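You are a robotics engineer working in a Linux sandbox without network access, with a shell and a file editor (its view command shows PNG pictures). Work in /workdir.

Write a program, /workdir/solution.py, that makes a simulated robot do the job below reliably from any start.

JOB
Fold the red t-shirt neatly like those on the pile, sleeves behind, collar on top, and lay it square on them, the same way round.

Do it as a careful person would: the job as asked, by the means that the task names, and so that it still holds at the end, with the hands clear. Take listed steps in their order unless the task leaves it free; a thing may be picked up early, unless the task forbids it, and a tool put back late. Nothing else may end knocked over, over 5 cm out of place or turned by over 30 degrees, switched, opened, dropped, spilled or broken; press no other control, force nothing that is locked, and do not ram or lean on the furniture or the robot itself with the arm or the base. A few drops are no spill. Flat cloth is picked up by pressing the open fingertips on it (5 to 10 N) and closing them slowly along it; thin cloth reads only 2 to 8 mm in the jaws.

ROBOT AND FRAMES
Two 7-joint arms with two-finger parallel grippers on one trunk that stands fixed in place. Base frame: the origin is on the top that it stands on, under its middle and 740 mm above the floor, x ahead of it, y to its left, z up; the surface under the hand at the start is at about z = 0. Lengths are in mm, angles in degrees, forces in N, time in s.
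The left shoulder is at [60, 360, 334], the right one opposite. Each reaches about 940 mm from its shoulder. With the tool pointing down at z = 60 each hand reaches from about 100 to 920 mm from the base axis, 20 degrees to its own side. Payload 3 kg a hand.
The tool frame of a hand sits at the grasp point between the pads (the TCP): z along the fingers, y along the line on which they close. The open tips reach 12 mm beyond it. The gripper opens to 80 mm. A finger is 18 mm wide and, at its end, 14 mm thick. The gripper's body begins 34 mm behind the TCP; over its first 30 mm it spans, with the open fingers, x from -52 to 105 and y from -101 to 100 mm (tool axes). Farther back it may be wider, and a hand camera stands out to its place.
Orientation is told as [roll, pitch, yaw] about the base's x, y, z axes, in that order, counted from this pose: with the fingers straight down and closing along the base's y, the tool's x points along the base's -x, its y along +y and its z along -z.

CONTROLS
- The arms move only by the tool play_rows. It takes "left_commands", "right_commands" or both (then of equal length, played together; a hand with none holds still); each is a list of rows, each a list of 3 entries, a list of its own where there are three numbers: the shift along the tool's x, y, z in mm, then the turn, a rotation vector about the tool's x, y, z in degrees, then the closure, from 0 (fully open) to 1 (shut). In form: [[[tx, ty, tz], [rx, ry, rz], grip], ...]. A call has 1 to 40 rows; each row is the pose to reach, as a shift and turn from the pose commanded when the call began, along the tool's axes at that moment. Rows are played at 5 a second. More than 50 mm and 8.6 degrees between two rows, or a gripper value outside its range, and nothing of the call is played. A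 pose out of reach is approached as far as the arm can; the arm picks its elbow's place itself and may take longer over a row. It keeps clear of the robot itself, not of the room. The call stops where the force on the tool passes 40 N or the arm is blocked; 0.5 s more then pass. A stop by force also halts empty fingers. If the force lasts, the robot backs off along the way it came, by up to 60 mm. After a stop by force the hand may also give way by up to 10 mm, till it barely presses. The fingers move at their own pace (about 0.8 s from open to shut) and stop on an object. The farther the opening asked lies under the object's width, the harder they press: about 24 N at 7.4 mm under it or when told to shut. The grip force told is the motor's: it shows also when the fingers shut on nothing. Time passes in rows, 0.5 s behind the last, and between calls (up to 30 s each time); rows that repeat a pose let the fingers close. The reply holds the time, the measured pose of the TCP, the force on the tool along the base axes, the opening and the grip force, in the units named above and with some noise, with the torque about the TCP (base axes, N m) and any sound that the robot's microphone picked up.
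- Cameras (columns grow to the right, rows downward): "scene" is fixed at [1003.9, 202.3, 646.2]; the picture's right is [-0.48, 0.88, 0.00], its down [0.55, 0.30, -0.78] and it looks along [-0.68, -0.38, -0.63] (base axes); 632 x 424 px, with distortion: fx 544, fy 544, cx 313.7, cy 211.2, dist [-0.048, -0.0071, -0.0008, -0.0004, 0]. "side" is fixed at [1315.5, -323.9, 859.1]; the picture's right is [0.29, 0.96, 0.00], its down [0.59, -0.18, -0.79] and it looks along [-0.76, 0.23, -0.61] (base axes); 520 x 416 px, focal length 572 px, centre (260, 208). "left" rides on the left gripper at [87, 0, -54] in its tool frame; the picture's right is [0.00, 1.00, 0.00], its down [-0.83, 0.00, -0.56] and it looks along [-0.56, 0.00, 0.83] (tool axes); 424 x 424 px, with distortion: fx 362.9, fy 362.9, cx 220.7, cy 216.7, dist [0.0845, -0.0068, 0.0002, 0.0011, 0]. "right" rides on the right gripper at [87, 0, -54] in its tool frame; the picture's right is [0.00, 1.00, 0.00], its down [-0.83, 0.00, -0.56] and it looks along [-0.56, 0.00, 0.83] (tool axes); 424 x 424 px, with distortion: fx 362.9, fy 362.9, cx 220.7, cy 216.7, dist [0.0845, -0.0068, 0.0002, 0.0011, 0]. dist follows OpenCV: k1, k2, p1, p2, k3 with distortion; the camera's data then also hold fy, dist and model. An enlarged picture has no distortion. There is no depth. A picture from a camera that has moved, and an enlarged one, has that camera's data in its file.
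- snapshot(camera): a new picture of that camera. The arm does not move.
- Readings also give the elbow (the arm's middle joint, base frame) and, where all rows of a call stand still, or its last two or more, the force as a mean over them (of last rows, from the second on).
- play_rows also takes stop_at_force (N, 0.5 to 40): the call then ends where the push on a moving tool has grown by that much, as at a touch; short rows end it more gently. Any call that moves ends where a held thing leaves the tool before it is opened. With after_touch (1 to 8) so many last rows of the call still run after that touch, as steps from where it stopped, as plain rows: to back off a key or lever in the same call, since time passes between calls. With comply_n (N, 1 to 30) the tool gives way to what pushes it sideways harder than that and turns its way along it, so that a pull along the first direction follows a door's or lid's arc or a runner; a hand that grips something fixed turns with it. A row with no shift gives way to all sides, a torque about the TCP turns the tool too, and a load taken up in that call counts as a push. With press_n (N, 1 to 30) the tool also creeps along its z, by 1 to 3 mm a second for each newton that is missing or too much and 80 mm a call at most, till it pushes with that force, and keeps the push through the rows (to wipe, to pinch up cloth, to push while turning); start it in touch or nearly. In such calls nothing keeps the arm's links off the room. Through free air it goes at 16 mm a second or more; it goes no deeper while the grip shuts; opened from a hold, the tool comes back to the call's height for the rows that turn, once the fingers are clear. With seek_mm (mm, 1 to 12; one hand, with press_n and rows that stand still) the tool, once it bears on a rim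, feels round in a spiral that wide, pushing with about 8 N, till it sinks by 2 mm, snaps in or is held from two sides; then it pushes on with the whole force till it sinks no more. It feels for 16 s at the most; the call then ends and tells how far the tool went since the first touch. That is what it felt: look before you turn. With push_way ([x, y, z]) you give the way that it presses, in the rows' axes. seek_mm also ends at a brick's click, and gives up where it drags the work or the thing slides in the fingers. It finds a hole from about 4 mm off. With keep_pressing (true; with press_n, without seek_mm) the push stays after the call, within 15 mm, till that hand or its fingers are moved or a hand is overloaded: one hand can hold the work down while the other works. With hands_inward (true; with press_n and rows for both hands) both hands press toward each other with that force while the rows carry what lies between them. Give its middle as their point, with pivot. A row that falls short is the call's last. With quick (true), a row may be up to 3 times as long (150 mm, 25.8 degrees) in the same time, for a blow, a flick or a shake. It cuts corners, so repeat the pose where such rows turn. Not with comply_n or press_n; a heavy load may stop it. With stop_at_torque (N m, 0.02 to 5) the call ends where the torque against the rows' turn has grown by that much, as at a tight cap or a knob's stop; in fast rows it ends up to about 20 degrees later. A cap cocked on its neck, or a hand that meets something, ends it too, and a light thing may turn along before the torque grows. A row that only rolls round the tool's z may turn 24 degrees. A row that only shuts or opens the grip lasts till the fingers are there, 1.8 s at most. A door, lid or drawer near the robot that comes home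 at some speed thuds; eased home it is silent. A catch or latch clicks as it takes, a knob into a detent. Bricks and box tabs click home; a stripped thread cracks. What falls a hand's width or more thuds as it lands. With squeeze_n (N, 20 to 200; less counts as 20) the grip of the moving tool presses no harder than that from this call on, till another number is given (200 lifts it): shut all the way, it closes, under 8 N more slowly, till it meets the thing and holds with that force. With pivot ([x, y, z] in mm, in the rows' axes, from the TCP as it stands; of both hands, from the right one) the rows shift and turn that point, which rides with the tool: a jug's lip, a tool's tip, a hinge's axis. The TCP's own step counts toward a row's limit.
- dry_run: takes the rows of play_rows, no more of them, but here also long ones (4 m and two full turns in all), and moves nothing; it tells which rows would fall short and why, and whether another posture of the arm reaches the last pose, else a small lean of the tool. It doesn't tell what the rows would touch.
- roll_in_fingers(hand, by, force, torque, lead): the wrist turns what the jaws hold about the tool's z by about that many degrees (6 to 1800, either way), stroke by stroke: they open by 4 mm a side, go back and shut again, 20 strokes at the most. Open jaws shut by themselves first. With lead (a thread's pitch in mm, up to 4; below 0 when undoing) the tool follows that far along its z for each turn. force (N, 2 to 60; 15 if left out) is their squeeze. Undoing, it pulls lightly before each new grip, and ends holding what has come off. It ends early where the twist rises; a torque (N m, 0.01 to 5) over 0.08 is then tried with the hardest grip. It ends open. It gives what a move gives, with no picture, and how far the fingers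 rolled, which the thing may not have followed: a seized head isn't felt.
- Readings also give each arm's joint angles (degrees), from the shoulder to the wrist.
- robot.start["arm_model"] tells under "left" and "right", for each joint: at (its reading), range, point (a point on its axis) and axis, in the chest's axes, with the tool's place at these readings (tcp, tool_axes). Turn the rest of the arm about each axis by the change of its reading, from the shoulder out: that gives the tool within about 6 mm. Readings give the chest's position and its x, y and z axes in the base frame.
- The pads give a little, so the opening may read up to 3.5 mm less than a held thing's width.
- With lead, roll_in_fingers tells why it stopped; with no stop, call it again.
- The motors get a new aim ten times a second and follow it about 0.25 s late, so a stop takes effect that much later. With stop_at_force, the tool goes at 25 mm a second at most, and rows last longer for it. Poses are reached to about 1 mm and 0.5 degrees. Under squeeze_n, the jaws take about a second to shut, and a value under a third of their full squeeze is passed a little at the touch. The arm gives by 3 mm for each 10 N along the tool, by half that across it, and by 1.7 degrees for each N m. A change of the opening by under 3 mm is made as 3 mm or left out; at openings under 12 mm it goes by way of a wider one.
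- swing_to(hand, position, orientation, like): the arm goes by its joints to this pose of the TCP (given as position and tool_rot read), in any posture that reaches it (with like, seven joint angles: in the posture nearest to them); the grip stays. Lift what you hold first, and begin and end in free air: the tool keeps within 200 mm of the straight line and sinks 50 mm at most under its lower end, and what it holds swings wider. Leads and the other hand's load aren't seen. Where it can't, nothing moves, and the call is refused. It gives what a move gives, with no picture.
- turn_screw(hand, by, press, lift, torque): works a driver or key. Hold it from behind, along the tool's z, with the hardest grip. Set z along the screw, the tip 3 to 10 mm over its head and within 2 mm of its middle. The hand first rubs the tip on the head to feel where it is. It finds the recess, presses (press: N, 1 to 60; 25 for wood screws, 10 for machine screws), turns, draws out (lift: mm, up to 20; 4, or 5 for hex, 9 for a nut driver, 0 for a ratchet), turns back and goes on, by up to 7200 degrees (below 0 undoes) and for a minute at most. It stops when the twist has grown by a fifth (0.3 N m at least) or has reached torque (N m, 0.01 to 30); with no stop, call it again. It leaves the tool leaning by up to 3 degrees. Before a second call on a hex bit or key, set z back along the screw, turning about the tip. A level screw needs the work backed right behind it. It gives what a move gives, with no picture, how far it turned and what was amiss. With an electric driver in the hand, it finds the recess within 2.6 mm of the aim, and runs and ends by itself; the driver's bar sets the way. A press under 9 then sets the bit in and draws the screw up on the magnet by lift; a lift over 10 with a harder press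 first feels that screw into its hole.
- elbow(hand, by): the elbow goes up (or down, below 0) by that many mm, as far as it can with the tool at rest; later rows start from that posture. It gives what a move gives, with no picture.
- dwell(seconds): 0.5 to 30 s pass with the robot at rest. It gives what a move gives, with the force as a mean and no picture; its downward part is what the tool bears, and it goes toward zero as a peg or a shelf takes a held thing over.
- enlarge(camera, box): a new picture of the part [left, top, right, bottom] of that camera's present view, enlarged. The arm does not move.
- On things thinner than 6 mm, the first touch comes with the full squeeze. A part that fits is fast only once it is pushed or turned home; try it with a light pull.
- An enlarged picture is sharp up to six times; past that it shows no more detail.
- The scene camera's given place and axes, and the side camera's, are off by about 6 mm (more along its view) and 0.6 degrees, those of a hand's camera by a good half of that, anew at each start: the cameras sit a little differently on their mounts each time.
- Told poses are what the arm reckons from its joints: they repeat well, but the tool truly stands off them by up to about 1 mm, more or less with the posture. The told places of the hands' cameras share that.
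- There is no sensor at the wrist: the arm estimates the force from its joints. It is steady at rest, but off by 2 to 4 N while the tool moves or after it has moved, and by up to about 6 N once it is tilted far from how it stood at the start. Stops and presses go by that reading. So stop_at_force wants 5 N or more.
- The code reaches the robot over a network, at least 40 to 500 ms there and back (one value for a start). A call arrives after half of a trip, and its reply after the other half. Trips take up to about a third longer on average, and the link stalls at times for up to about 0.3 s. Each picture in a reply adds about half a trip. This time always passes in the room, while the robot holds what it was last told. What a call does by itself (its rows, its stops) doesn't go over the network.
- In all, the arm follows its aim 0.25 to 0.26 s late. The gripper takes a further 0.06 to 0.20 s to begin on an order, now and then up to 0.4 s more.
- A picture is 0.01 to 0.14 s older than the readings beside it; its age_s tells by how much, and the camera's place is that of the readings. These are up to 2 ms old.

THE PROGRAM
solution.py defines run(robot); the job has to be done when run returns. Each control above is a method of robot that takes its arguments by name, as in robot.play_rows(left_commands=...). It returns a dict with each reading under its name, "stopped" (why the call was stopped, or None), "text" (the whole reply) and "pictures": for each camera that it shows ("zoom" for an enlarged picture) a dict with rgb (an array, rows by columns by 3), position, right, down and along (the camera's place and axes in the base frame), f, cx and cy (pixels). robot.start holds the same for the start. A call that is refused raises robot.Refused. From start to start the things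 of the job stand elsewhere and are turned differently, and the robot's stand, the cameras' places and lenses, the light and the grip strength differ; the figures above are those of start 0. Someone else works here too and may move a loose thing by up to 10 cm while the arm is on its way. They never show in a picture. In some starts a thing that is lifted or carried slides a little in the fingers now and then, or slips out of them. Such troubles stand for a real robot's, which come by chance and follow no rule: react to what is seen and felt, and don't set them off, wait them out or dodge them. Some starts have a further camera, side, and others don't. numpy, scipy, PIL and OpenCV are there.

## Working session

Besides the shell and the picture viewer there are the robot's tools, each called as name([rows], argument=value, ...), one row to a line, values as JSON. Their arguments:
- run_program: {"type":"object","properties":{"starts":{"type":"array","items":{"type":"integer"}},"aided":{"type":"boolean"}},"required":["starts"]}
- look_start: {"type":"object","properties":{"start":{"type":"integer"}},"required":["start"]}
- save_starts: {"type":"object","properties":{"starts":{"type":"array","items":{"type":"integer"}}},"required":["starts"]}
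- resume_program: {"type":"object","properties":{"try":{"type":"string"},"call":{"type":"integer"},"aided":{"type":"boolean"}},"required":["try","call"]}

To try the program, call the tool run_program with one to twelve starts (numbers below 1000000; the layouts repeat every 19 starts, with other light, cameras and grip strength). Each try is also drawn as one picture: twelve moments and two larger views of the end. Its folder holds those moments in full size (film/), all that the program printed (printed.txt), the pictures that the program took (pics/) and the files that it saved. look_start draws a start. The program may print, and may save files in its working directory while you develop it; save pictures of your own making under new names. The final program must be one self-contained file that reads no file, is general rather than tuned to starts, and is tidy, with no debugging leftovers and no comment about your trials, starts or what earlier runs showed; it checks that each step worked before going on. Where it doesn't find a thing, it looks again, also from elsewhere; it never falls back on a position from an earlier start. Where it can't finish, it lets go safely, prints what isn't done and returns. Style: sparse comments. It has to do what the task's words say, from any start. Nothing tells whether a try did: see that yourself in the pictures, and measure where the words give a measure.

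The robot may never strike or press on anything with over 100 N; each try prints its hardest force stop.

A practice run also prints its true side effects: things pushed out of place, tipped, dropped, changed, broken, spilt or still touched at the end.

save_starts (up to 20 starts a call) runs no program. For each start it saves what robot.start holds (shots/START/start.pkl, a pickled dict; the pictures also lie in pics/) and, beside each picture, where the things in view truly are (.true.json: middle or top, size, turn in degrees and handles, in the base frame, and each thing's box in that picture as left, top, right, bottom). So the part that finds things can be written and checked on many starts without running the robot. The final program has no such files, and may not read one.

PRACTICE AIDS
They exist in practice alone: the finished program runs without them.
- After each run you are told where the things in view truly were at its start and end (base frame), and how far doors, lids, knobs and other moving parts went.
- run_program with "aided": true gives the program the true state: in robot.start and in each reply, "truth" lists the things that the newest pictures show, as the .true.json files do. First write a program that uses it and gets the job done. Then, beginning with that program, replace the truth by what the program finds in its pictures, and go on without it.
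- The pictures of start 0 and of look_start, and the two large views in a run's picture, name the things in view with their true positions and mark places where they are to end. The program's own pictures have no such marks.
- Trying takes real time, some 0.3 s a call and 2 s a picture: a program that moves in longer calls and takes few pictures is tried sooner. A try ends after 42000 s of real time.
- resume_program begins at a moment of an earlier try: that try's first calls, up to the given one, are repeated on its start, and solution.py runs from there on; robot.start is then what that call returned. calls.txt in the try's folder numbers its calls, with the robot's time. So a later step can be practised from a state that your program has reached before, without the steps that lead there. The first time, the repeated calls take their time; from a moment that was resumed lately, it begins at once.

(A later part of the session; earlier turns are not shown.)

View /workdir/runs/030_start133/film.png

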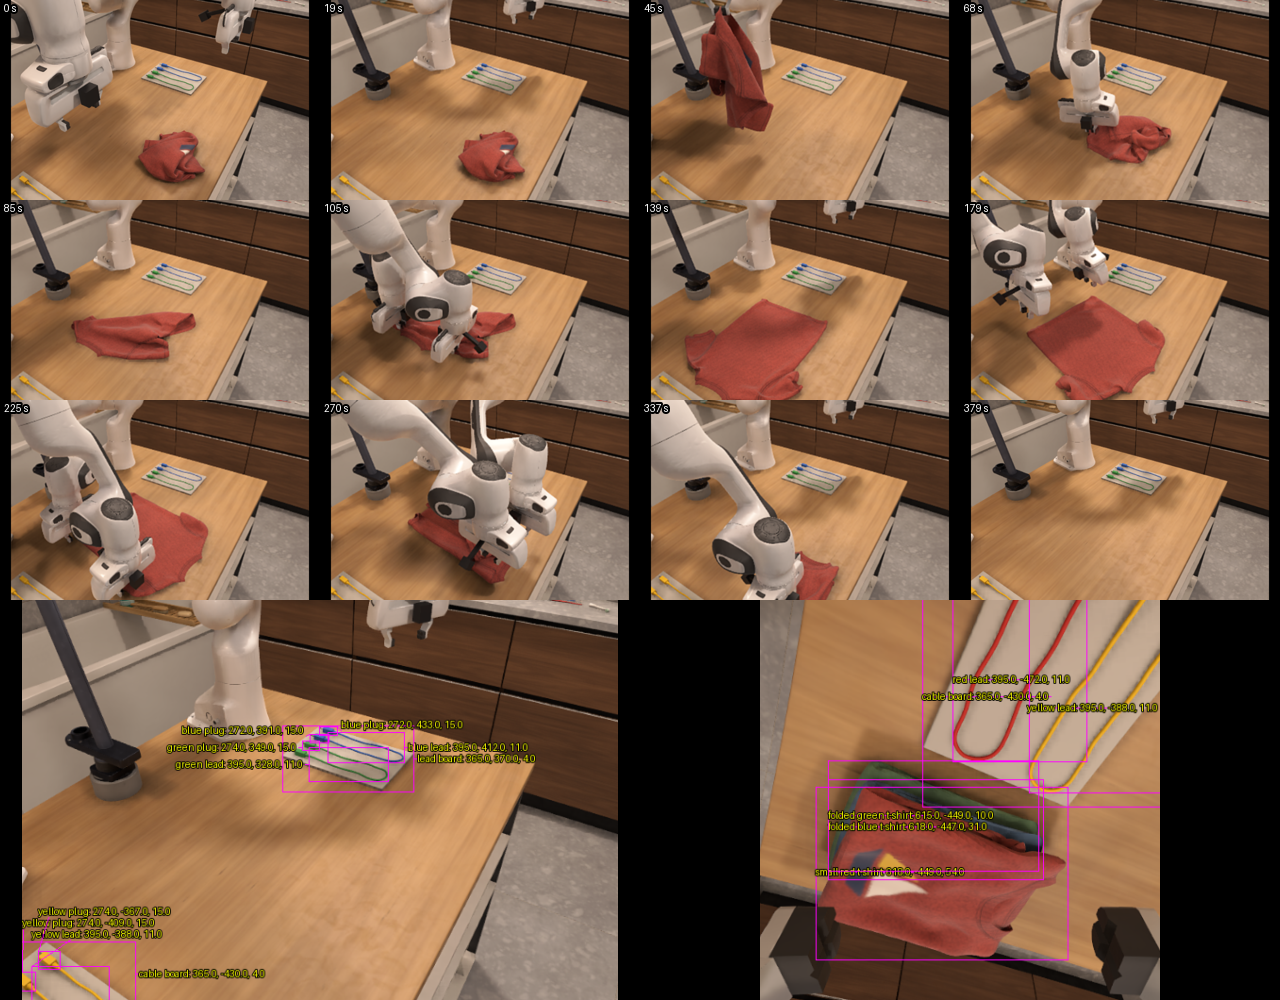

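```bash
cd /workdir; ls; ls runs | grep 030; cat w/lib.py; wc -l solution.py; cmp solution.py old/030/final.py && echo same
```

```text
old
pics
runs
shots
solution.py
src
start0
w
030_start133
030_start134
030_start135
030_start136
030_start137
030_start138
030_start139
030_start140
030_start141
030_start142
030_start143
030_start144
import glob,json,sys,re,pickle
exec(''.join(open(f).read() for f in sorted(glob.glob('/workdir/src/p[0-9]*.py'))))
def loadpic(f):
    p=json.load(open(f[:-4]+'.json'))
    p={k:(np.array(v) if isinstance(v,list) else v) for k,v in p.items()}
    p['rgb']=cv2.imread(f)[:,:,::-1].copy()
    return p
def px(p,k=1): return np.round((np.asarray(p)[...,:2]-ORIGIN)[...,::-1]/CELL*k).astype(np.int32)
def tile(tiles,cols,name='/workdir/w/a.jpg'):
    tiles=list(tiles)
    while len(tiles)%cols: tiles.append(tiles[0]*0)
    cv2.imwrite(name,np.vstack([np.hstack(tiles[i:i+cols]) for i in range(0,len(tiles),cols)]),[1,92])
def crop(im,c,half,size):
    x,y=px(c); h=int(half/CELL)
    im=cv2.copyMakeBorder(im,h,h,h,h,0)
    return cv2.resize(im[y:y+2*h,x:x+2*h],(size,size),interpolation=cv2.INTER_AREA if size<2*h else cv2.INTER_CUBIC)
def look(run,s,k): return pickle.load(open(f'/workdir/runs/{run}_start{s}/o{k:02d}.pkl','rb'))
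def ortho(pics,g,z=4.0):
    g=np.dstack([g,np.full(g.shape[:2],z)]); im=None
    for p in pics:
        uv=np.nan_to_num(project(p,g),nan=-9).astype(np.float32)-.5
        r=cv2.remap(np.ascontiguousarray(p['rgb']),uv[...,0],uv[...,1],cv2.INTER_CUBIC)
        ok=(uv>1).all(-1)&(uv[...,0]<p['rgb'].shape[1]-2)&(uv[...,1]<p['rgb'].shape[0]-2)
        if im is None: im=r
        else: im[ok]=r[ok]
    return im[:,:,::-1].copy()
def job_at(run,s,k):
    o=look(run,s,k)
    class Rb: start=pickle.load(open(f'/workdir/shots/{int(s)%19}/start.pkl','rb'))
    j=Job(Rb); v=View(o['pic'],o['level'])
    j.eyes.free=np.unpackbits(o['free'])[:GRID.shape[0]*GRID.shape[1]].reshape(GRID.shape[:2])>0; j.eyes.known[:]=True
    j.eyes.places=o.get('places',{}); j.eyes.map_table(v); j.hands.released=o['released']
    j.sp=Spreader(j.eyes,j.hands); j.sp.history=o['history']; j.size=np.array([188.,227])
    b=[t for t in (o['all'] or []) if 'blue t' in t['name']]
    F=Frame(b[0]['centre'][:2],b[0]['yaw']+90) if b else Frame(j.eyes.places['pile'],90+45*(int(s)%19 in(2,10,18)))
    j.eyes.pile=Packet((abs(F.local(GRID))<[90,108]).all(-1),F.angle)
    return j,v,o
1314 solution.py
same
```

```bash
cd /workdir; sed -n 1,420p solution.py
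```

```text
"""Spreads the red t-shirt, folds it like those on the pile and lays it on them."""
import contextlib
import functools
import itertools
import re

import cv2
import numpy as np
from scipy import ndimage
from scipy.spatial import cKDTree
from scipy.spatial.transform import Rotation

# A pose is (x, y, z, yaw, pitch, roll, opening) in mm and degrees.
X, Y, Z, YAW, PITCH, ROLL, GAP = range(7)
HANDS = ("left", "right")
SIDE = {"left": 1, "right": -1}
OTHER = {"left": "right", "right": "left"}
SHOULDER = {h: np.array([60.0, 360.0 * SIDE[h], 334.0]) for h in HANDS}
PARK = {h: np.array([430.0, 500.0 * SIDE[h], 260.0, -25.0 * SIDE[h], 0, 0, 80]) for h in HANDS}
PARK_JOINTS = [-21, -22, 0, 152, 0, 49, -46]
UPPER_ARM, FOREARM, WRIST_OFFSET, TOOL_LENGTH = 326.6, 392.8, 88.0, 207.0
BALL_RADII = np.array([85, 80, 80, 85, 58, 58, 54, 38, 38, 30])
CAMERA = np.array([87.0, 0.0, -54.0])
HOVER = 100.0
EMPTY_GAP = 0.8


class Failed(Exception):
    """The job cannot go on."""


class Untidy(Failed):
    """The shirt has to be spread out and folded anew."""


def length(v):
    return np.sqrt(np.einsum("...i,...i", v, v))


def unit(v):
    return v / (length(v)[..., None] + 1e-9)


def heading(v):
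    v = np.asarray(v)
    return np.degrees(np.arctan2(v[..., 1], v[..., 0]))


def way(angle):
    return np.stack([np.cos(np.radians(angle)), np.sin(np.radians(angle))], -1)


def wrap(angle, period=360.0):
    return (angle + period / 2) % period - period / 2


def axes(poses):
    angles = np.moveaxis(np.radians(poses[..., YAW:GAP]), -1, 0)
    (cy, cp, cr), (sy, sp, sr) = np.cos(angles), np.sin(angles)
    x = np.stack([-cy * cp, -sy * cp, sp], -1)
    y = np.stack([cy * sp * sr - sy * cr, sy * sp * sr + cy * cr, cp * sr], -1)
    return np.stack([x, y, np.cross(x, y)], -1)


def easy_yaw(hand, poses):
    """The yaw at which the last joint is in the middle of its range."""
    return heading(poses[..., :2] - SHOULDER[hand][:2]) - 45 * SIDE[hand]


def arm_model(hand, poses):
    """Centres of balls that cover the arm, and the arm's margins (mm) to its limits and to the robot's stand."""
    shoulder, tcp = SHOULDER[hand], poses[..., :3]
    tx, ty, tz = np.moveaxis(axes(poses), -1, 0)
    top = tcp - TOOL_LENGTH * tz
    elbow = shoulder + [0, 0, 300]
    for _ in range(2):
        back = elbow - top
        wrist = top + WRIST_OFFSET * unit(back - (back * tz).sum(-1, keepdims=True) * tz)
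        reach = length(wrist - shoulder)[..., None]
        out = (wrist - shoulder) / reach
        along = np.clip((UPPER_ARM ** 2 - FOREARM ** 2 + reach ** 2) / (2 * reach), -UPPER_ARM, UPPER_ARM)
        elbow = shoulder + along * out + np.sqrt(UPPER_ARM ** 2 - along ** 2) * unit([0, 0, 1] - out[..., 2:] * out)
    palm = tcp - 65 * tz
    balls = np.stack([elbow, (2 * elbow + wrist) / 3, (elbow + 2 * wrist) / 3, wrist, top, tcp - 135 * tz,
                      palm, palm + 68 * ty, palm - 68 * ty, palm + 90 * tx], -2)
    posts = [(length(balls[..., 3:, :2] - at) - BALL_RADII[3:]).min(-1) - radius
             for at, radius in (([0, 0], 40), (shoulder[:2], 95), (SHOULDER[OTHER[hand]][:2], 110))]
    aside, above = length((wrist - shoulder)[..., :2]), np.maximum((wrist - shoulder)[..., Z], 0)
    twist = abs(poses[..., YAW] - easy_yaw(hand, poses))
    bend = 0.4 * (length(np.cross(elbow - top, tz)) - 150)
    touch = length((tcp - shoulder)[..., :2]) + 3 * tcp[..., Z] - 297
    return balls, np.stack([np.hypot(aside, above) - 220, aside - 140, 705 - reach[..., 0], 3 * (158 - twist), touch, bend, *posts], -1)


def margins(poses):
    balls, limits = zip(*(arm_model(h, poses.get(h, PARK[h])) for h in HANDS))
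    gaps = length(balls[0][..., :, None, :] - balls[1][..., None, :, :]) - BALL_RADII - BALL_RADII[:, None]
    return np.concatenate([limit for h, limit in zip(HANDS, limits) if h in poses] + [gaps.min((-1, -2))[..., None] - 12], -1)


def room(poses):
    """Margin (mm) of simultaneous hand poses to the arms' limits and to each other; a hand with no pose is parked."""
    return margins(poses).min(-1)


def sweep(hand, start, end, steps=12):
    """Poses from start to end that swing round the shoulder, never closer to it than the ends."""
    share = np.linspace(0, 1, steps + 1)[1:]
    start, end = np.broadcast_arrays(start, end)
    poses = start[..., None, :] + share[:, None] * (end - start)[..., None, :]
    a, b = (p[..., None, :2] - SHOULDER[hand][:2] for p in (start, end))
    radius = length(a) + share * (length(b) - length(a))
    poses[..., :2] = SHOULDER[hand][:2] + radius[..., None] * way(heading(a) + share * (heading(b) - heading(a)))
    return poses


def changed(pose, **values):
    pose = np.array(pose, float)
    for name, value in values.items():
        pose[..., ("x", "y", "z", "yaw", "pitch", "roll", "gap").index(name)] = value
    return pose


def leeway(poses):
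    """Least and most change of yaw, pitch and roll that a hand holding cloth can afford; more high in the air."""
    air = np.clip((poses[..., Z:YAW] - 130) / 150, 0, 1)
    roll = np.clip(poses[..., Z:YAW] - 21, 0, 12) * [0, 0, 1]
    return [-12, -14, 0] - air * [12, 18, 20] - roll, [12, 22, 0] + air * [12, 10, 20] + roll


def leaned(hand, poses):
    """Tips the tool where that eases a pose too near to the shoulder or too far from it."""
    out = poses[..., :2] - SHOULDER[hand][:2]
    reach = np.hypot(length(out) - WRIST_OFFSET, poses[..., Z] + TOOL_LENGTH - SHOULDER[hand][Z])
    wanted = np.maximum(345 - length(out), 0) * (poses[..., Z] < 300) - np.maximum(reach - 675, 0)
    low, high = (limit[..., 1:] for limit in leeway(poses))
    effect = way(poses[..., YAW] - heading(out))
    use = effect * high / high[..., :1]
    lean = np.degrees(wanted[..., None] * use / ((use * effect).sum(-1, keepdims=True) + 0.15) / TOOL_LENGTH)
    pitch, roll = np.moveaxis(np.clip(poses[..., PITCH:GAP] + lean, low, high), -1, 0)
    return changed(poses, pitch=pitch, roll=roll)


def eased(poses):
    """Tips and turns the tools, step by step, wherever that gives cramped arms more room."""
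    def strain(trial):
        turned = sum(((trial[h] - first[h]) ** 2).sum(-1) for h in trial)
        return (np.maximum(20 - margins(trial), 0) ** 2).sum(-1) + 0.3 * turned

    cramped = room(poses) < 15
    first = {h: p[cramped] for h, p in poses.items()}
    best, least = dict(first), strain(first)
    for step, hand, axis in itertools.product((12, -12, 10, -10, 6, -6, 3, -3) * bool(cramped.any()), poses, np.eye(3)):
        low, high = leeway(first[hand]) + first[hand][:, YAW:GAP] * [1, 0, 0]
        trial = best[hand].copy()
        trial[:, YAW:GAP] = np.clip(trial[:, YAW:GAP] + step * axis, low, high)
        cost = strain({**best, hand: trial})
        best[hand], least = np.where((cost < least)[:, None], trial, best[hand]), np.minimum(cost, least)
    poses = {h: p.copy() for h, p in poses.items()}
    for h in poses:
        poses[h][cramped] = best[h]
    return poses


class Arms:
    def __init__(self, robot):
        self.robot, self.reading = robot, robot.start
        self.pose = {h: self.measured(h) for h in HANDS}
        self.released, self.last_row = [], 0

    def measured(self, hand):
        r = self.reading
        pose = np.array([*r[hand + "_position"], *r[hand + "_tool_rot"][::-1], r[hand + "_grip_width"]], float)
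        return changed(pose, yaw=easy_yaw(hand, pose) + wrap(pose[YAW] - easy_yaw(hand, pose)))

    def holds(self, hand):
        return self.reading[hand + "_grip_width"] > EMPTY_GAP

    def play(self, rows, **options):
        """Plays one pose a row; tells whether all of them were reached."""
        count = len(next(iter(rows.values())))
        for part in np.array_split(np.arange(count), -(-count // 40)):
            commands = {}
            for h in rows:
                poses, frame = np.asarray(rows[h])[part], axes(self.pose[h])
                shifts = (poses[:, :3] - self.pose[h][:3]) @ frame
                turns = Rotation.from_matrix(frame.T @ axes(poses)).as_rotvec(degrees=True)
                grips = np.clip(1 - poses[:, GAP] / 80, 0, 1)
                commands[h + "_commands"] = [list(row) for row in zip(shifts.tolist(), turns.tolist(), grips.tolist())]
            self.reading = self.robot.play_rows(**commands, **options)
            reached = not self.reading["stopped"]
            for h in rows:
                aim, now = np.array(rows[h][part[-1]], float), self.measured(h)
                off = wrap(now[YAW:GAP] - aim[YAW:GAP])
                if self.reading["stopped"] or abs(off).max() > 1.5:
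                    aim[YAW:GAP] += off
                if "press_n" not in options and (length(now[:3] - aim[:3]) > 12 or abs(off).max() > 6):
                    reached = False
                aim[:3] = now[:3]
                self.pose[h] = aim
            if not reached:
                self.last_row = part[0] + max(map(int, re.findall(r"row (\d+)", self.reading["text"])), default=len(part)) - 1
                return False
        return True

    def timed(self, paths, speed):
        """Rows along the paths, easing in and out, at about that speed (mm/s) at most."""
        paths = {h: np.vstack([self.pose[h], p]) for h, p in paths.items()}
        steps = np.array([np.diff(p, axis=0) for p in paths.values()])
        turning = abs(steps[..., YAW]) + length(steps[..., PITCH:GAP])
        cost = np.maximum(length(steps[..., :3]) / (speed / 5), turning / 8.2).max(0) + 1e-6
        at = np.r_[0, np.cumsum(cost)]
        pace = np.r_[0.5, np.ones(max(0, int(np.ceil(at[-1] - 1.4)))), 0.65, 0.25]
        times = np.cumsum(pace) / pace.sum() * at[-1]
        return {h: np.stack([np.interp(times, at, column) for column in p.T], 1) for h, p in paths.items()}

    def follow(self, paths, speed=235):
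        """Goes along the paths; where the arms get in each other's way, goes on in smaller steps."""
        for share in (1, 0.5, 0.25):
            rows = self.timed(paths, speed * share)
            if self.play(rows):
                return True
            if self.reading["stopped"]:
                break
            paths = {h: r[min(self.last_row, len(r) - 1):] for h, r in rows.items()}
            self.lift_elbows()
        return False

    def lift_elbows(self):
        for h in HANDS:
            if length(arm_model(h, self.pose[h])[0][0] - self.reading[h + "_elbow"]) > 70:
                with contextlib.suppress(self.robot.Refused):
                    self.reading = self.robot.elbow(hand=h, by=150)

    def swing(self, hand, pose):
        with contextlib.suppress(self.robot.Refused):
            self.reading = self.robot.swing_to(hand=hand, position=pose[:3].tolist(), orientation=wrap(pose[ROLL:Z:-1]).tolist(),
                                               like=PARK_JOINTS)
            self.pose[hand] = self.measured(hand)

    def flipped(self):
        """The hands whose shoulder has turned over to the posture in which its first joint soon runs out."""
        return [h for h in HANDS if abs(np.dot(self.reading[h + "_joint angles"][:3], [1, 0, -1])) > 170]

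    def rise(self):
        low = {h: [changed(p, z=HOVER)] for h, p in self.pose.items() if p[Z] < HOVER - 12}
        if low:
            self.follow(low)
        for h in self.flipped():
            above = changed(self.pose[h], z=max(self.pose[h][Z], 2 * HOVER))
            self.play(self.timed({h: [above]}, 200))
            self.swing(h, above)
        self.lift_elbows()

    def route(self, goals):
        """Paths to the goals, in the order that keeps the arms farthest apart."""
        routes = [[goals], [PARK, goals]]
        for h in HANDS:
            routes += [[{**goals, h: self.pose[h]}, goals], [{**goals, h: PARK[h]}, goals],
                       [{**self.pose, h: PARK[h]}, {**goals, h: PARK[h]}, goals]]
        options = []
        for route in routes:
            paths = {h: np.vstack([sweep(h, a[h], b[h]) for a, b in zip([self.pose] + route, route)]) for h in HANDS}
            options.append((min(room(paths).min(), 25) - 5 * len(route), paths))
        return max(options, key=lambda option: option[0])[1]

    def travel(self, goals):
        """Takes the empty hands to the goals and parks a hand that has none."""
        goals = {**PARK, **goals}
        self.rise()
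        if self.follow(self.route(goals)):
            return True
        self.rise()
        for h in sorted(HANDS, key=lambda h: length(self.pose[h][:2] - PARK[h][:2])):
            self.swing(h, PARK[h])
        return self.follow(self.route(goals))


# Pictures are redrawn as seen from straight above, on a grid over the table.
CELL = 2.0
ORIGIN = np.array([-200.0, -900.0])
GRID = np.dstack(np.mgrid[0:600, 0:900]) * CELL + ORIGIN
LEAST_AREA = 8000.0
WOOD_HUE = (0.29, 0.41)


def project(picture, points):
    rays = np.asarray(points, float) - picture["position"]
    depth = rays @ picture["along"]
    depth = np.where(depth > 1, depth, np.nan)
    x, y = rays @ picture["right"] / depth, rays @ picture["down"] / depth
    k1, k2, p1, p2, k3 = picture.get("dist", np.zeros(5))
    r = np.where(x * x + y * y < 1.5, x * x + y * y, np.nan)
    x, y = x * k + 2 * p1 * x * y + p2 * (r + 2 * x * x), y * k + p1 * (r + 2 * y * y) + 2 * p2 * x * y
    return np.stack([picture["f"] * x + picture["cx"], picture.get("fy", picture["f"]) * y + picture["cy"]], -1)


def sample(layer, points, outside=0.0):
    cells = np.moveaxis((np.asarray(points, float)[..., None, :2] - ORIGIN) / CELL, -1, 0)
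    return ndimage.map_coordinates(np.asarray(layer, np.float32), cells, order=1, cval=outside)[..., 0]


def morph(mask, operation, size):
    cells = int(size / CELL) | 1
    disc = cv2.getStructuringElement(cv2.MORPH_ELLIPSE, (cells, cells))
    return cv2.morphologyEx(mask.astype(np.uint8), operation, disc) > 0


def largest(mask):
    labels, count = ndimage.label(mask)
    return labels == 1 + np.argmax(np.bincount(labels.ravel())[1:]) if count else mask


def depth_in(mask):
    """Distance (mm) to the mask's border, negative outside."""
    inside, outside = (cv2.distanceTransform(m.astype(np.uint8), cv2.DIST_L2, 5).clip(0, 999) for m in (mask, ~mask))
    return np.where(mask, inside - 0.5, 0.5 - outside) * CELL


def area(mask):
    return mask.sum() * CELL ** 2


def resampled(polygon, spacing):
    closed = np.vstack([polygon, polygon[:1]])
    at = np.r_[0, np.cumsum(length(np.diff(closed, axis=0)))]
    count = int(at[-1] / spacing)
    marks = (np.arange(count) + 0.5) * at[-1] / count
    points = np.stack([np.interp(marks, at, column) for column in closed.T], 1)
    tangents = unit(np.roll(points, -1, 0) - np.roll(points, 1, 0))
    sense = np.sign(cv2.contourArea(points.astype(np.float32), True))
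    return points, sense * tangents[:, ::-1] * [1, -1]


def outline(mask, spacing=4.0):
    """Points along the mask's border and their outward normals."""
    contours, _ = cv2.findContours(mask.astype(np.uint8), cv2.RETR_EXTERNAL, cv2.CHAIN_APPROX_NONE)
    border = max(contours, key=len)[:, 0, ::-1] * CELL + ORIGIN
    points, normals = resampled(ndimage.gaussian_filter1d(border, 1.5, axis=0, mode="wrap"), spacing)
    return points + normals * CELL / 2, normals


def middle_of(mask):
    return (GRID[mask].min(0) + GRID[mask].max(0)) / 2


def tips(mask):
    """Corners of the outline, and the share of cloth round each (small for a sharp one)."""
    border = outline(mask)[0]
    disc = cv2.getStructuringElement(cv2.MORPH_ELLIPSE, (51, 51)).astype(np.float32)
    fullness = sample(cv2.filter2D(mask.astype(np.float32), -1, disc / disc.sum()), border)
    corner = (fullness == ndimage.minimum_filter1d(fullness, 21, mode="wrap")) & (fullness < max(0.40, fullness.min() + 0.03))
    return border[corner], fullness[corner]


def inward(mask, tip):
    cells = GRID[mask]
    return unit(cells[length(cells - tip) < 45].mean(0) - tip)


def well_inside(mask, points, depth=14.0):
    """The nearest points that lie that deep in the mask."""
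    cells = GRID[depth_in(mask) >= depth]
    return cells[cKDTree(cells).query(points)[1]] if len(cells) else points


def hues(rgb, seen):
    """How much warmer and yellower each place is than the wooden table, which cancels a camera's colour cast."""
    colour = np.log(cv2.GaussianBlur(rgb.astype(np.float32), (0, 0), 0.6) + 6)
    hue = colour[..., :2] - colour[..., 1:]
    brown = hue[seen & (abs(hue @ [1, -1] + 0.11) < 0.14) & (rgb.max(-1) < 250) & (rgb.min(-1) > 20)]
    if len(brown):
        brown = brown[brown.sum(1) > max(np.percentile(brown.sum(1), 93) - 0.3, 0.25)]
    return np.moveaxis(hue - (np.median(brown, axis=0) if len(brown) > 1000 else WOOD_HUE), -1, 0)


class View:
    """A hand camera's picture mapped onto a level plane, and the things told apart in it by colour."""

    def __init__(self, picture, level=4.0):
        self.picture = picture
        rgb = np.ascontiguousarray(picture["rgb"])
        pixels = project(picture, np.dstack([GRID, np.full(GRID.shape[:2], level)]))
        u, v = np.moveaxis(np.nan_to_num(pixels, nan=-9).astype(np.float32) - 0.5, -1, 0)
        self.rgb = cv2.remap(rgb, u, v, cv2.INTER_LINEAR)
        u, v = u / (rgb.shape[1] - 1), v / (rgb.shape[0] - 1)
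        fingers = (v > 0.71) & (abs(u - 0.5) > 0.27)
        self.seen = (u > 0) & (u < 1) & (v > 0) & (v < 1) & ~fingers
        warm, yellow = hues(self.rgb, self.seen)
        red = self.seen & (warm - yellow > 0.39) & (warm > 0.11)
        self.wood = self.seen & ~red & (warm + yellow > -0.28) & (yellow - warm < 0.28)
        cloth = red & morph(largest(morph(red, cv2.MORPH_OPEN, 10)), cv2.MORPH_DILATE, 10)
        self.motif = morph(morph(cloth, cv2.MORPH_CLOSE, 110) & self.seen & ~red & ~self.wood, cv2.MORPH_OPEN, 6)
        self.shirt = ndimage.binary_fill_holes(morph(cloth | self.motif, cv2.MORPH_CLOSE, 6))
        cool = self.seen & (warm < -0.33) & ~self.shirt
        self.pile = ndimage.binary_fill_holes(largest(morph(cool, cv2.MORPH_OPEN, 22)))
        self.pile_rim = largest(morph(cool & (warm + yellow < -0.85), cv2.MORPH_OPEN, 6) | morph(self.shirt, cv2.MORPH_DILATE, 14)) & cool

    def shows_all(self, mask):
        return area(mask) > LEAST_AREA and self.seen[morph(mask, cv2.MORPH_DILATE, 10)].all()

    def chest(self, inset=4.0):
        return largest(morph(self.motif & (depth_in(self.shirt) > inset), cv2.MORPH_CLOSE, 14))

    def roughness(self, region):
        """How unevenly (%) the plain cloth in the region is shaded."""
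        plain = ((depth_in(self.shirt) > 6) & ~morph(self.motif, cv2.MORPH_DILATE, 12)).astype(np.float32)
        shade = np.log(self.rgb[..., 0].astype(np.float32) + 6) * plain
        fine, coarse = (cv2.GaussianBlur(shade, (0, 0), blur) / (cv2.GaussianBlur(plain, (0, 0), blur) + 1e-6) for blur in (1, 5))
        return 100 * (fine - coarse)[region & (plain > 0)].std()

    def face_up(self):
        return area(self.chest(30)) > 500


def aiming_error(first, second):
    """Shift (px) of a camera's true centre, from two views straight down that differ by a turn about the vertical."""
    window = np.clip(depth_in(first.seen & second.seen) / 60 - 0.5, 0, 1)
    colours = [np.log(view.rgb.astype(np.float32) + 6) for view in (first, second)]
```

```bash
cd /workdir; sed -n 420,860p solution.py
```

```text
    colours = [np.log(view.rgb.astype(np.float32) + 6) for view in (first, second)]
    details = [(cv2.GaussianBlur(c, (0, 0), 1) - cv2.GaussianBlur(c, (0, 0), 4)) * window[..., None] for c in colours]
    a, b = ((d - 0.8 * d.mean(-1, keepdims=True)).astype(np.float32) for d in details)
    match = cv2.resize(cv2.matchTemplate(b, a[20:-20, 20:-20], cv2.TM_CCORR_NORMED), None, fx=9, fy=9, interpolation=cv2.INTER_CUBIC)
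    if match.max() < 0.4:
        return np.zeros(2)
    shift = (np.array(np.unravel_index(match.argmax(), match.shape)) - len(match) // 2) * CELL / 9
    turn = np.transpose([np.subtract(second.picture[axis], first.picture[axis])[:2] for axis in ("right", "down")])
    return np.linalg.solve(turn, shift) * first.picture["f"] / first.picture["position"][Z]


# The flat shirt: across and up from the middle of its hem, in mm.
HEM, ARMPIT, CUFF_LOW, CUFF_TOP, SEAM, NECK, COLLAR, NAPE = HALF_PATTERN = np.array(
    [[158, 0], [159, 255], [204, 243], [249, 340], [137, 401], [63, 429], [52, 437], [20, 427]], float)
MIRROR = np.array([-1.0, 1.0])
PATTERN = np.vstack([HALF_PATTERN, HALF_PATTERN[::-1] * MIRROR])
EDGE, EDGE_NORMALS = resampled(PATTERN, 8.0)
# From above, the pile looks this much smaller than it is.
ROUNDED_EDGES = np.array([8.0, 11.0])


class Frame:
    """Place and direction of a shirt on the table; angle is the way from hem to collar."""

    def __init__(self, origin, angle):
        self.origin, self.angle = np.asarray(origin, float), angle
        self.up, self.across = way(angle), way(np.asarray(angle) - 90)

    def __getitem__(self, index):
        return Frame(self.origin[index], np.asarray(self.angle)[index])

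    def place(self, points):
        points = np.asarray(points, float)
        return self.origin + points[..., :1] * self.across + points[..., 1:2] * self.up

    def local(self, points):
        shift = np.asarray(points)[..., :2] - self.origin
        return np.stack([shift @ self.across, shift @ self.up], -1)

    def sides(self, mask, up):
        """Where the mask begins and ends across, that far up."""
        cells = self.local(GRID[mask])
        return np.percentile(cells[np.argsort(abs(cells[:, 1] - up))[:400], 0], [0, 100])

    def ends(self, mask, across):
        """Where the mask begins and ends lengthwise, that far across."""
        return Frame(self.origin, self.angle + 90).sides(mask, -across)


def facing_out(points, mask):
    """The two points in the order left, right as seen from the cloth."""
    points = np.array(points)
    outward = way(heading(points[1] - points[0]) + 90)
    return points if (points[0] - GRID[mask].mean(0)) @ outward > 0 else points[::-1]


def edge_frame(points, mask):
    """The frame midway between two points of the border that looks into the cloth."""
    left, right = facing_out(points, mask)
    return Frame((left + right) / 2, heading(right - left) - 90)


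class Shape:
    def __init__(self, mask):
        self.border, self.normals = outline(mask)
        self.tree, self.depth = cKDTree(self.border), depth_in(mask)


class Fit(Frame):
    """The pattern laid on the part of an outline that follows it."""

    def __init__(self, shape, origin, angle):
        border, normals = shape.border, shape.normals
        for reach in (16, 12, 9, 7, 7):
            super().__init__(origin, angle)
            edge = self.place(EDGE)
            distance, nearest = shape.tree.query(edge)
            facing = (normals[nearest] * (self.place(EDGE_NORMALS) - origin)).sum(1) > 0.85
            use = facing & (distance < reach)
            if use.sum() < 8:
                break
            middle, n = edge[use].mean(0), normals[nearest[use]]
            arms = edge[use] - middle
            system = np.c_[n, (arms[:, 0] * n[:, 1] - arms[:, 1] * n[:, 0]) / 100]
            error = ((border[nearest[use]] - edge[use]) * n).sum(1)
            step = np.linalg.solve(system.T @ system + 0.5 * np.eye(3), system.T @ error)
            angle = angle + np.degrees(step[2] / 100)
            origin = Frame(middle + step[:2], angle).place(-self.local(middle))
        self.on_edge = facing & (distance < 10)
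        self.cover = sample(shape.depth, edge, -99)
        self.score = (facing * np.exp(-(distance / 7) ** 2)).mean()

    def shows(self, point, radius):
        """Share of the pattern's edge round that point, or its mirror image if less, which lies on the outline."""
        return min(self.on_edge[length(EDGE - np.multiply(point, side)) < radius].mean() for side in (1, MIRROR))

    def shows_hem(self):
        corners = self.shows(HEM, 60)
        return self.shows([0, 0], 100) > 0.5 and corners > 0.7 and self.score > 0.33 or self.shows([158, 90], 80) > 0.8 and self.score > 0.42

    def shoulder_reach(self, side):
        """How far out from the collar the outline follows that shoulder."""
        shoulder = (EDGE[:, 1] > SEAM[1] - 10) & (side * EDGE[:, 0] > NECK[0])
        return abs(EDGE[shoulder & ~self.on_edge, 0]).min(initial=SEAM[0] + 14) - 14


def fit_pattern(mask):
    shape = Shape(mask)
    border, normals, middle = shape.border, shape.normals, shape.border.mean(0)
    centre = np.array([0, COLLAR[1] / 2])
    peaks = []
    for angle in range(0, 360, 3):
        turned = Frame([0, 0], angle)
        i, j = np.nonzero(normals @ turned.place(EDGE_NORMALS).T > 0.97)
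        shifts = border[i] - middle - turned.place(EDGE - centre)[j]
        votes = np.histogram2d(*shifts.T, bins=100, range=[[-300, 300]] * 2)[0]
        votes = cv2.GaussianBlur(votes, (0, 0), 1.0)
        cell = np.array(np.unravel_index(votes.argmax(), votes.shape))
        peaks.append((votes.max(), angle, middle + cell * 6 - 297 - turned.place(centre)))
    peaks.sort(key=lambda peak: -peak[0])
    fits = [Fit(shape, origin, angle) for _, angle, origin in peaks[:40]]
    return sorted(fits, key=lambda fit: -fit.score)


def refit(mask, fit):
    """The fit after a fold, which may have shifted the shirt."""
    near = Fit(Shape(mask), fit.origin, fit.angle)
    shifted = next((other for other in fit_pattern(mask) if abs(wrap(other.angle - fit.angle)) < 30), near)
    return shifted if shifted.score > near.score + 0.15 else near


def hem_corners(mask, fits):
    corners = tips(mask)[0]
    for fit in fits:
        wanted = fit.place([HEM, HEM * MIRROR])
        found = corners[length(corners - wanted[:, None]).argmin(1)]
        plausible = length(found - wanted).max() < 70 and 240 < length(found[0] - found[1]) < 335
        if fit.shows_hem() or plausible and fit.score > 0.37:
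            return found if plausible else wanted
    return straight_hem(mask)


def straight_hem(mask):
    """Two corners with a straight edge between them and a shirt's length and width of cloth behind it."""
    border, options = outline(mask)[0], []
    for pair in itertools.combinations(tips(mask)[0], 2):
        span, edge = length(pair[0] - pair[1]), edge_frame(pair, mask)
        depths = edge.local(border)[:, 1]
        if 205 < span < 330 and depths.min() > -23 and 345 < depths.max() < 432:
            dent = max(edge.ends(mask, x)[0] for x in np.linspace(-0.4, 0.4, 9) * span)
            near, far = edge.sides(mask, 80), edge.sides(mask, 160)
            if dent < 20 and 245 < np.ptp(near) < 320 and np.ptp(far) < 325 and abs(far.mean()) < 40:
                options.append((dent - depths.min() - span / 10, np.array(pair)))
    return min(options, key=lambda option: option[0], default=[0, None])[1]


def shoulder_points(mask, fits):
    for fit in fits:
        across = np.array([side * fit.shoulder_reach(side) for side in (-1, 1)])
        points = np.c_[across, np.interp(abs(across), *np.transpose([NECK, SEAM]))]
        if (fit.score > max(0.21, 0.85 * fits[0].score) and fit.shows([0, NAPE[1]], 70) > 0.55 and np.ptp(across) > 180
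                and sample(mask, fit.place(points - [0, 20])).all()):
            return fit.place(points)


def lies_flat(mask, fit):
    border = fit.local(outline(mask)[0])
    beyond = np.array([-cv2.pointPolygonTest(PATTERN.astype(np.float32), point, True) for point in border.tolist()])
    body = abs(EDGE[:, 0]) < 135
    return (fit.shows([158, 125], 95) > 0.8 and fit.shows([95, 415], 50) > 0.6
            and fit.cover[body].min() > -34 and fit.cover[body & (EDGE[:, 1] > 200)].min() > -20
            and beyond[abs(border[:, 1] - 300) > 100].max() < 16
            and min(np.ptp(fit.sides(mask, up)) for up in (50, 120, 190)) > 298
            and abs(fit.sides(mask, CUFF_TOP[1])).min() > 178)


class Packet(Frame):
    """The rectangle round a folded shirt: the origin is the middle of the end away from the collar."""

    def __init__(self, mask, angle=None):
        border, normals = outline(mask)
        turn = np.degrees(np.angle(((normals @ [1, 1j]) ** 4).sum())) / 4
        if angle is None:
            angle = turn + 90 * (np.ptp(border @ way(turn)) < np.ptp(border @ way(turn + 90)))
            along = GRID[mask] @ way(angle)
            angle += 180 * ((along > along.max() - 16).sum() > (along < along.min() + 16).sum())
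        turned = Frame([0, 0], wrap(angle + wrap(turn - angle, 90)))
        low, high = turned.local(border).min(0), turned.local(border).max(0)
        super().__init__(turned.place([(low[0] + high[0]) / 2, low[1]]), turned.angle)
        self.size = high - low
        self.middle = self.place([0, self.size[1] / 2])
        self.corners = self.place(self.size * np.array([[-0.5, 0], [0.5, 0], [0.5, 1], [-0.5, 1]]))
        self.mask, self.fullness = mask, area(mask) / self.size.prod()

    def bulge(self):
        """How far anything sticks out at a side."""
        halves = abs(np.array([self.sides(self.mask, up) for up in np.linspace(0.1, 0.85, 14) * self.size[1]]))
        return (halves.max(0) - np.median(halves, axis=0)).max()

    def shows_collar(self):
        """Whether the top end has the collar's notch in its middle."""
        left, middle, right = ([self.ends(self.mask, x + step)[1] for step in range(-20, 21, 8)] for x in (-48, 0, 48))
        return min(max(left), max(right)) > min(middle) + 2.5

    def overhang(self, mask):
        """The shift by which the rectangle has to move to cover the mask."""
        cells = np.vstack([self.local(GRID[morph(mask, cv2.MORPH_OPEN, 6)]) - [0, self.size[1] / 2], [0, 0]])
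        ahead, behind = (np.maximum(far - self.size / 2 - 6, 0) for far in (cells.max(0), -cells.min(0)))
        return self.place(ahead - behind) - self.origin


# A track lists (x, y, z, heading of the closing line) from the pinch, where that heading points into the cloth,
# to the release, and last the point where the open fingers leave the cloth.
TOUCH, LET_GO, PILE_TOP = 14.0, 21.0, 42.0


def waypoint(xy, z, closing):
    xy = np.asarray(xy, float)
    return np.stack(np.broadcast_arrays(xy[..., 0], xy[..., 1], z, closing), -1)


def track(*waypoints, brush=16.0):
    waypoints = np.broadcast_arrays(*waypoints)
    onward = unit((waypoints[-1] - waypoints[-2]) * [1, 1, 0, 0])
    return np.stack([*waypoints, waypoints[-1] + brush * onward], -2)


def hand_choices(tracks):
    close = len(tracks) == 2 and length(tracks[0][..., :2] - tracks[1][..., :2]).min() < 200
    for hands in itertools.permutations(HANDS, len(tracks)):
        for turns in [(90, -90)] if close else itertools.product((-90, 90), repeat=len(tracks)):
            poses, twist = {}, 0
            for hand, turn, path in zip(hands, turns, tracks):
                pose = np.concatenate([path + [0, 0, 0, turn], np.zeros(path.shape[:-1] + (3,))], -1)
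                off = (pose[..., YAW] - easy_yaw(hand, pose)).mean(-1)
                pose[..., YAW] += (wrap(off) - off)[..., None]
                poses[hand], twist = leaned(hand, changed(pose, pitch=-4 * close)), twist + abs(wrap(off))
            yield poses, 40 - twist / 20


def assign_hands(tracks):
    """The margin of the best way to share the tracks among the hands, and their poses."""
    def rated(poses, limit):
        return min(room(poses).min(), limit), poses, limit

    rough = sorted(itertools.starmap(rated, hand_choices(tracks)), key=lambda choice: -choice[0])
    fine = [rated(eased(poses), limit) for margin, poses, limit in rough[:3] if margin > rough[0][0] - 45]
    return max(fine, key=lambda choice: choice[0])[:2]


def best_room(tracks, fine=False):
    choices = list(hand_choices(tracks))
    rooms = np.array([np.minimum(room(poses).min(-1), limit) for poses, limit in choices])
    if fine:
        hopeful = (rooms > np.maximum(rooms.max(0) - 30, -90)) & (rooms.max(0) < 15) & (rooms >= np.sort(rooms, axis=0)[-3:][0])
        for i, (poses, _) in enumerate(choices):
            rooms[i, hopeful[i]] = room(eased({h: p[hopeful[i]] for h, p in poses.items()})).min(-1)
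    return rooms.max(0)


def pinch_tracks(frame, points):
    closing = frame.angle + heading(points[0] - points[1])
    return [np.stack([waypoint(frame.place(point), z, closing) for z in (TOUCH, 220)], -2) for point in points]


def pinch_room(frame, fine, edges):
    return np.min([best_room(pinch_tracks(frame, points), fine) for points in edges], axis=0)


def swapping_room(frame, points):
    """Margin of a pinch at the two points, whichever hand takes which."""
    rooms = np.array([room(poses).min(-1) for poses, _ in hand_choices(pinch_tracks(frame, points))])
    return np.min([choices.max(0) for choices in np.split(rooms, 2)], axis=0)


def fold_track(frame, start, end, gap, last, steps=8, brush=45.0):
    """Turns the cloth over in an arc, so that the point under the inner finger goes from start to end."""
    shift = np.subtract(end, start)
    rise = max(0.36 * length(shift), 28)
    closing = frame.angle + 90 * np.round(heading(shift) / 90) - 90
    arc = [waypoint(frame.place(start + shift * (1 - np.cos(t)) / 2), TOUCH + (last - TOUCH) * t / np.pi + rise * np.sin(t), closing)
           for t in np.linspace(0, np.pi, steps + 1)[1:]]
    return track(waypoint(frame.place(start) - gap / 2 * way(closing), TOUCH, closing), *arc, brush=brush)


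def halving_room(frame, fine=False):
    """Side by side, the hands only work well towards the robot."""
    tracks = [fold_track(frame, (x, 385), (x, 22), 30, 32, steps=2, brush=25) for x in (-78, 78)]
    return np.minimum(best_room(tracks, fine), 3 * (40 - abs(wrap(frame.angle + 22))))


def folding_room(frame, fine=False):
    sides = [best_room([fold_track(frame, (side * 130, 25), (side * 36, 25), 28, LET_GO, steps=1),
                        fold_track(frame, (side * 175, 337), (side * 20, 337), 28, LET_GO, steps=1)], fine) for side in (1, -1)]
    return np.min([*sides, halving_room(frame, fine) + (10 if fine else 22)], axis=0)


def rim_of(polygon):
    return np.vstack([polygon, resampled(polygon, 50)[0]])


def placements(clearance, footprint, angles, keep=2400):
    """Frames in which the footprint lies best on the free table, and its clearance in each."""
    spots = GRID[::8, ::8][clearance[::8, ::8] > 0.55 * clearance.max()]
    spots, angles = np.repeat(spots, len(angles), axis=0), np.tile(angles, len(spots))
    frames = Frame(Frame(spots, angles).place(-footprint.mean(0)), angles)
    clear = sample(clearance, frames[:, None].place(rim_of(footprint)), -99).min(1)
    best = np.argsort(-np.minimum(clear, 25) + np.random.default_rng(0).random(len(clear)))[:keep]
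    return frames[best], clear[best]


def hang_tracks(frame, point, closing, drop, run, level=0.0):
    """Lifts one point and lays the cloth out behind it, so that the point ends at the frame's origin."""
    turned = closing + wrap(frame.angle - closing, 180)
    start = frame.place([0, -run - 20])
    return [track(waypoint(point, level + TOUCH, closing), waypoint(point, level + 200, closing), waypoint((point + start) / 2, drop + 20, turned),
                  waypoint(start, drop + 20, turned), waypoint(frame.place([0, -0.55 * run]), 0.55 * drop, turned),
                  waypoint(frame.origin, LET_GO, turned))]


def spread_tracks(frame, points, drop, run, flip, stretch=0.0, slack=0.0):
    """Lifts two points, left and right as seen from the cloth, and lays the cloth out behind the frame's origin."""
    middle, across = np.mean(points, 0), points[1] - points[0]
    before = heading(across) - 90
    after = before + wrap(frame.angle + 180 * (not flip) - before)
    start = frame.place([0, -run - 25])
    tracks = []
    for side, point in zip((-1, 1), points):
        def held(centre, z, share):
            angle = before + share * (after - before)
            return waypoint(centre + side * way(angle + 90) * (length(across) + stretch) / 2, z, angle)
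        rising = [held(middle + s * (start - middle), (0.5 + 0.5 * s ** 0.5) * (drop + 35), s) for s in (0, 0.25, 0.5, 0.75, 1)]
        sinking = [held(frame.place([0, -back * run]), max(height * (drop - slack), LET_GO), 1)
                   for back, height in ((0.6, 0.56), (0.18, 0.14), (0, 0))]
        tracks.append(track(waypoint(point, TOUCH, before), *rising, *sinking))
    return tracks


def slide_track(clearance, packet, middle, angle):
    """The way of the packet's middle to its new place that keeps it best on the free table."""
    share = np.linspace(0, 1, 13)
    roomy = GRID.reshape(-1, 2)[clearance.argmax()] - (packet.middle + middle) / 2
    rim = Frame(packet.middle, packet.angle).local(rim_of(packet.corners))
    options = []
    for bulge, turning in itertools.product((0, 0.4, 0.8), ((0, 1), (0, 0.6), (0, 0.3), (0.25, 0.6), (0.4, 1))):
        places = packet.middle + np.outer(share, middle - packet.middle) + np.outer(np.sin(np.pi * share), bulge * roomy)
        angles = packet.angle + np.interp(share, turning, (0, wrap(angle - packet.angle)))
        clear = sample(clearance, Frame(places[:, None], angles[:, None]).place(rim), -99).min(1)
        options.append((np.minimum(clear, 15).sum() - 20 * bulge + 10 * np.ptp(turning), waypoint(places, TOUCH, angles)))
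    return max(options, key=lambda option: option[0])[1]


def drag_track(packet, pile, bite, gap):
    """Draws the packet by its folded edge from behind the pile onto it, so high that it hardly rubs on the pile's edge."""
    angle = packet.angle + wrap(pile.angle - packet.angle)
    ramp = [(pile.size[1] + ahead, z) for ahead, z in ((63, 105), (8, 130), (-77, 165), (-127, 150))]
    landing = ((pile.size[1] - packet.size[1]) / 2 + bite - 5, PILE_TOP + 33)
    return track(waypoint(packet.place([0, bite - gap / 2]), TOUCH + 3, packet.angle), waypoint(packet.place([0, bite + 5]), 75, packet.angle),
                 *(waypoint(pile.place([0, up]), z, angle) for up, z in ramp + [landing]))


class Eyes:
    """Finds things with the hand cameras and keeps a map of the free table."""

    def __init__(self, robot, arms):
        self.robot, self.arms = robot, arms
        self.free, self.known = np.zeros((2,) + GRID.shape[:2], bool)
        self.clearance, self.pile, self.places = None, None, {}
        self.errors = {h: np.zeros(2) for h in HANDS}

    def snap(self, hand, level=4.0):
        picture = dict(self.robot.snapshot(camera=hand)["pictures"][hand])
        picture["cx"], picture["cy"] = self.errors[hand] + [picture["cx"], picture["cy"]]
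        return View(picture, level)

    def calibrate(self):
        views = []
        for yaw in (-130, 10):
            goals = {h: changed(PARK[h], yaw=yaw * SIDE[h], pitch=34) for h in HANDS}
            for h, pose in goals.items():
                pose[:3] = [430, 260 * SIDE[h], 620] - axes(pose) @ CAMERA
            if not self.arms.travel(goals):
                return
            views.append({h: self.snap(h) for h in HANDS})
        self.errors = {h: aiming_error(views[0][h], views[1][h]) for h in HANDS}

    def look(self, target, height=650.0, level=4.0):
        """Looks down on the target with whichever hand does that best."""
        yaw, pitch, away = (v.ravel() for v in np.meshgrid(np.arange(-180, 180, 15.0), [34, 26, 18, 10], [1, 0.92]))
        options = []
        for hand in HANDS:
            poses = changed(np.tile(PARK[hand], (len(yaw), 1)), yaw=yaw, pitch=pitch)
            frames = axes(poses)
            poses[:, :3] = [*target, 0] - frames @ [-0.49, 0, 0.87] * (height * away)[:, None] - frames @ CAMERA
            effort = abs(yaw - self.arms.pose[hand][YAW]) / 10 + abs(yaw - easy_yaw(hand, poses)) / 20
            score = np.minimum(room({hand: poses}), 40) - 0.6 * abs(pitch - 34) - 150 * (1 - away) - effort
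            options.append((score.max(), hand, poses[score.argmax()]))
        for _, hand, pose in sorted(options, key=lambda option: -option[0]):
            if self.arms.travel({hand: pose}):
                view = self.snap(hand, level)
                if level < 20:
                    self.map_table(view)
                return view
        raise Failed("the arms cannot get to a place to look from")

    def map_table(self, view):
        sure, covered = morph(view.seen, cv2.MORPH_ERODE, 20), morph(view.shirt, cv2.MORPH_DILATE, 30)
        bare = view.wood & ~morph(view.pile, cv2.MORPH_DILATE, 24)
        self.free = np.where(sure & ~covered, bare, self.free | sure & ~self.known)
        self.known |= sure
        self.clearance = depth_in(largest(morph(~morph(~self.free, cv2.MORPH_OPEN, 10), cv2.MORPH_OPEN, 60)))

    def clear(self, points):
        """How far (mm) all the points keep from the border of the free table."""
        return sample(self.clearance, points, -99).min(-1)

    def survey(self):
        """Looks over the table for its free part, the shirt and the pile."""
        sizes = {"shirt": LEAST_AREA, "pile": LEAST_AREA}
        self.places = {}
        for count, spot in enumerate(([420, 200], [250, -100], [480, -420], [650, 0], [600, 450], [250, -600], [250, 600])):
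            view = self.look(spot)
            for name in sizes:
                mask = getattr(view, name)
                if area(mask) > sizes[name]:
                    sizes[name], self.places[name] = area(mask), middle_of(mask)
            if count >= 2 and len(self.places) == 2:
                return
        raise Failed("the " + " and the ".join(name for name in sizes if name not in self.places) + " cannot be found")

    def find(self, name, height=650.0, level=4.0):
        """A view that shows all of the shirt or the pile."""
        for attempt in range(5):
            view = self.look(self.places[name] + 40 * (attempt > 1) * way(120 * attempt), height if attempt < 2 else 680, level)
            mask = getattr(view, name)
            if area(mask) < LEAST_AREA:
                self.survey()
                continue
            self.places[name] = middle_of(mask)
            if view.shows_all(mask) or attempt == 4:
                return view
```

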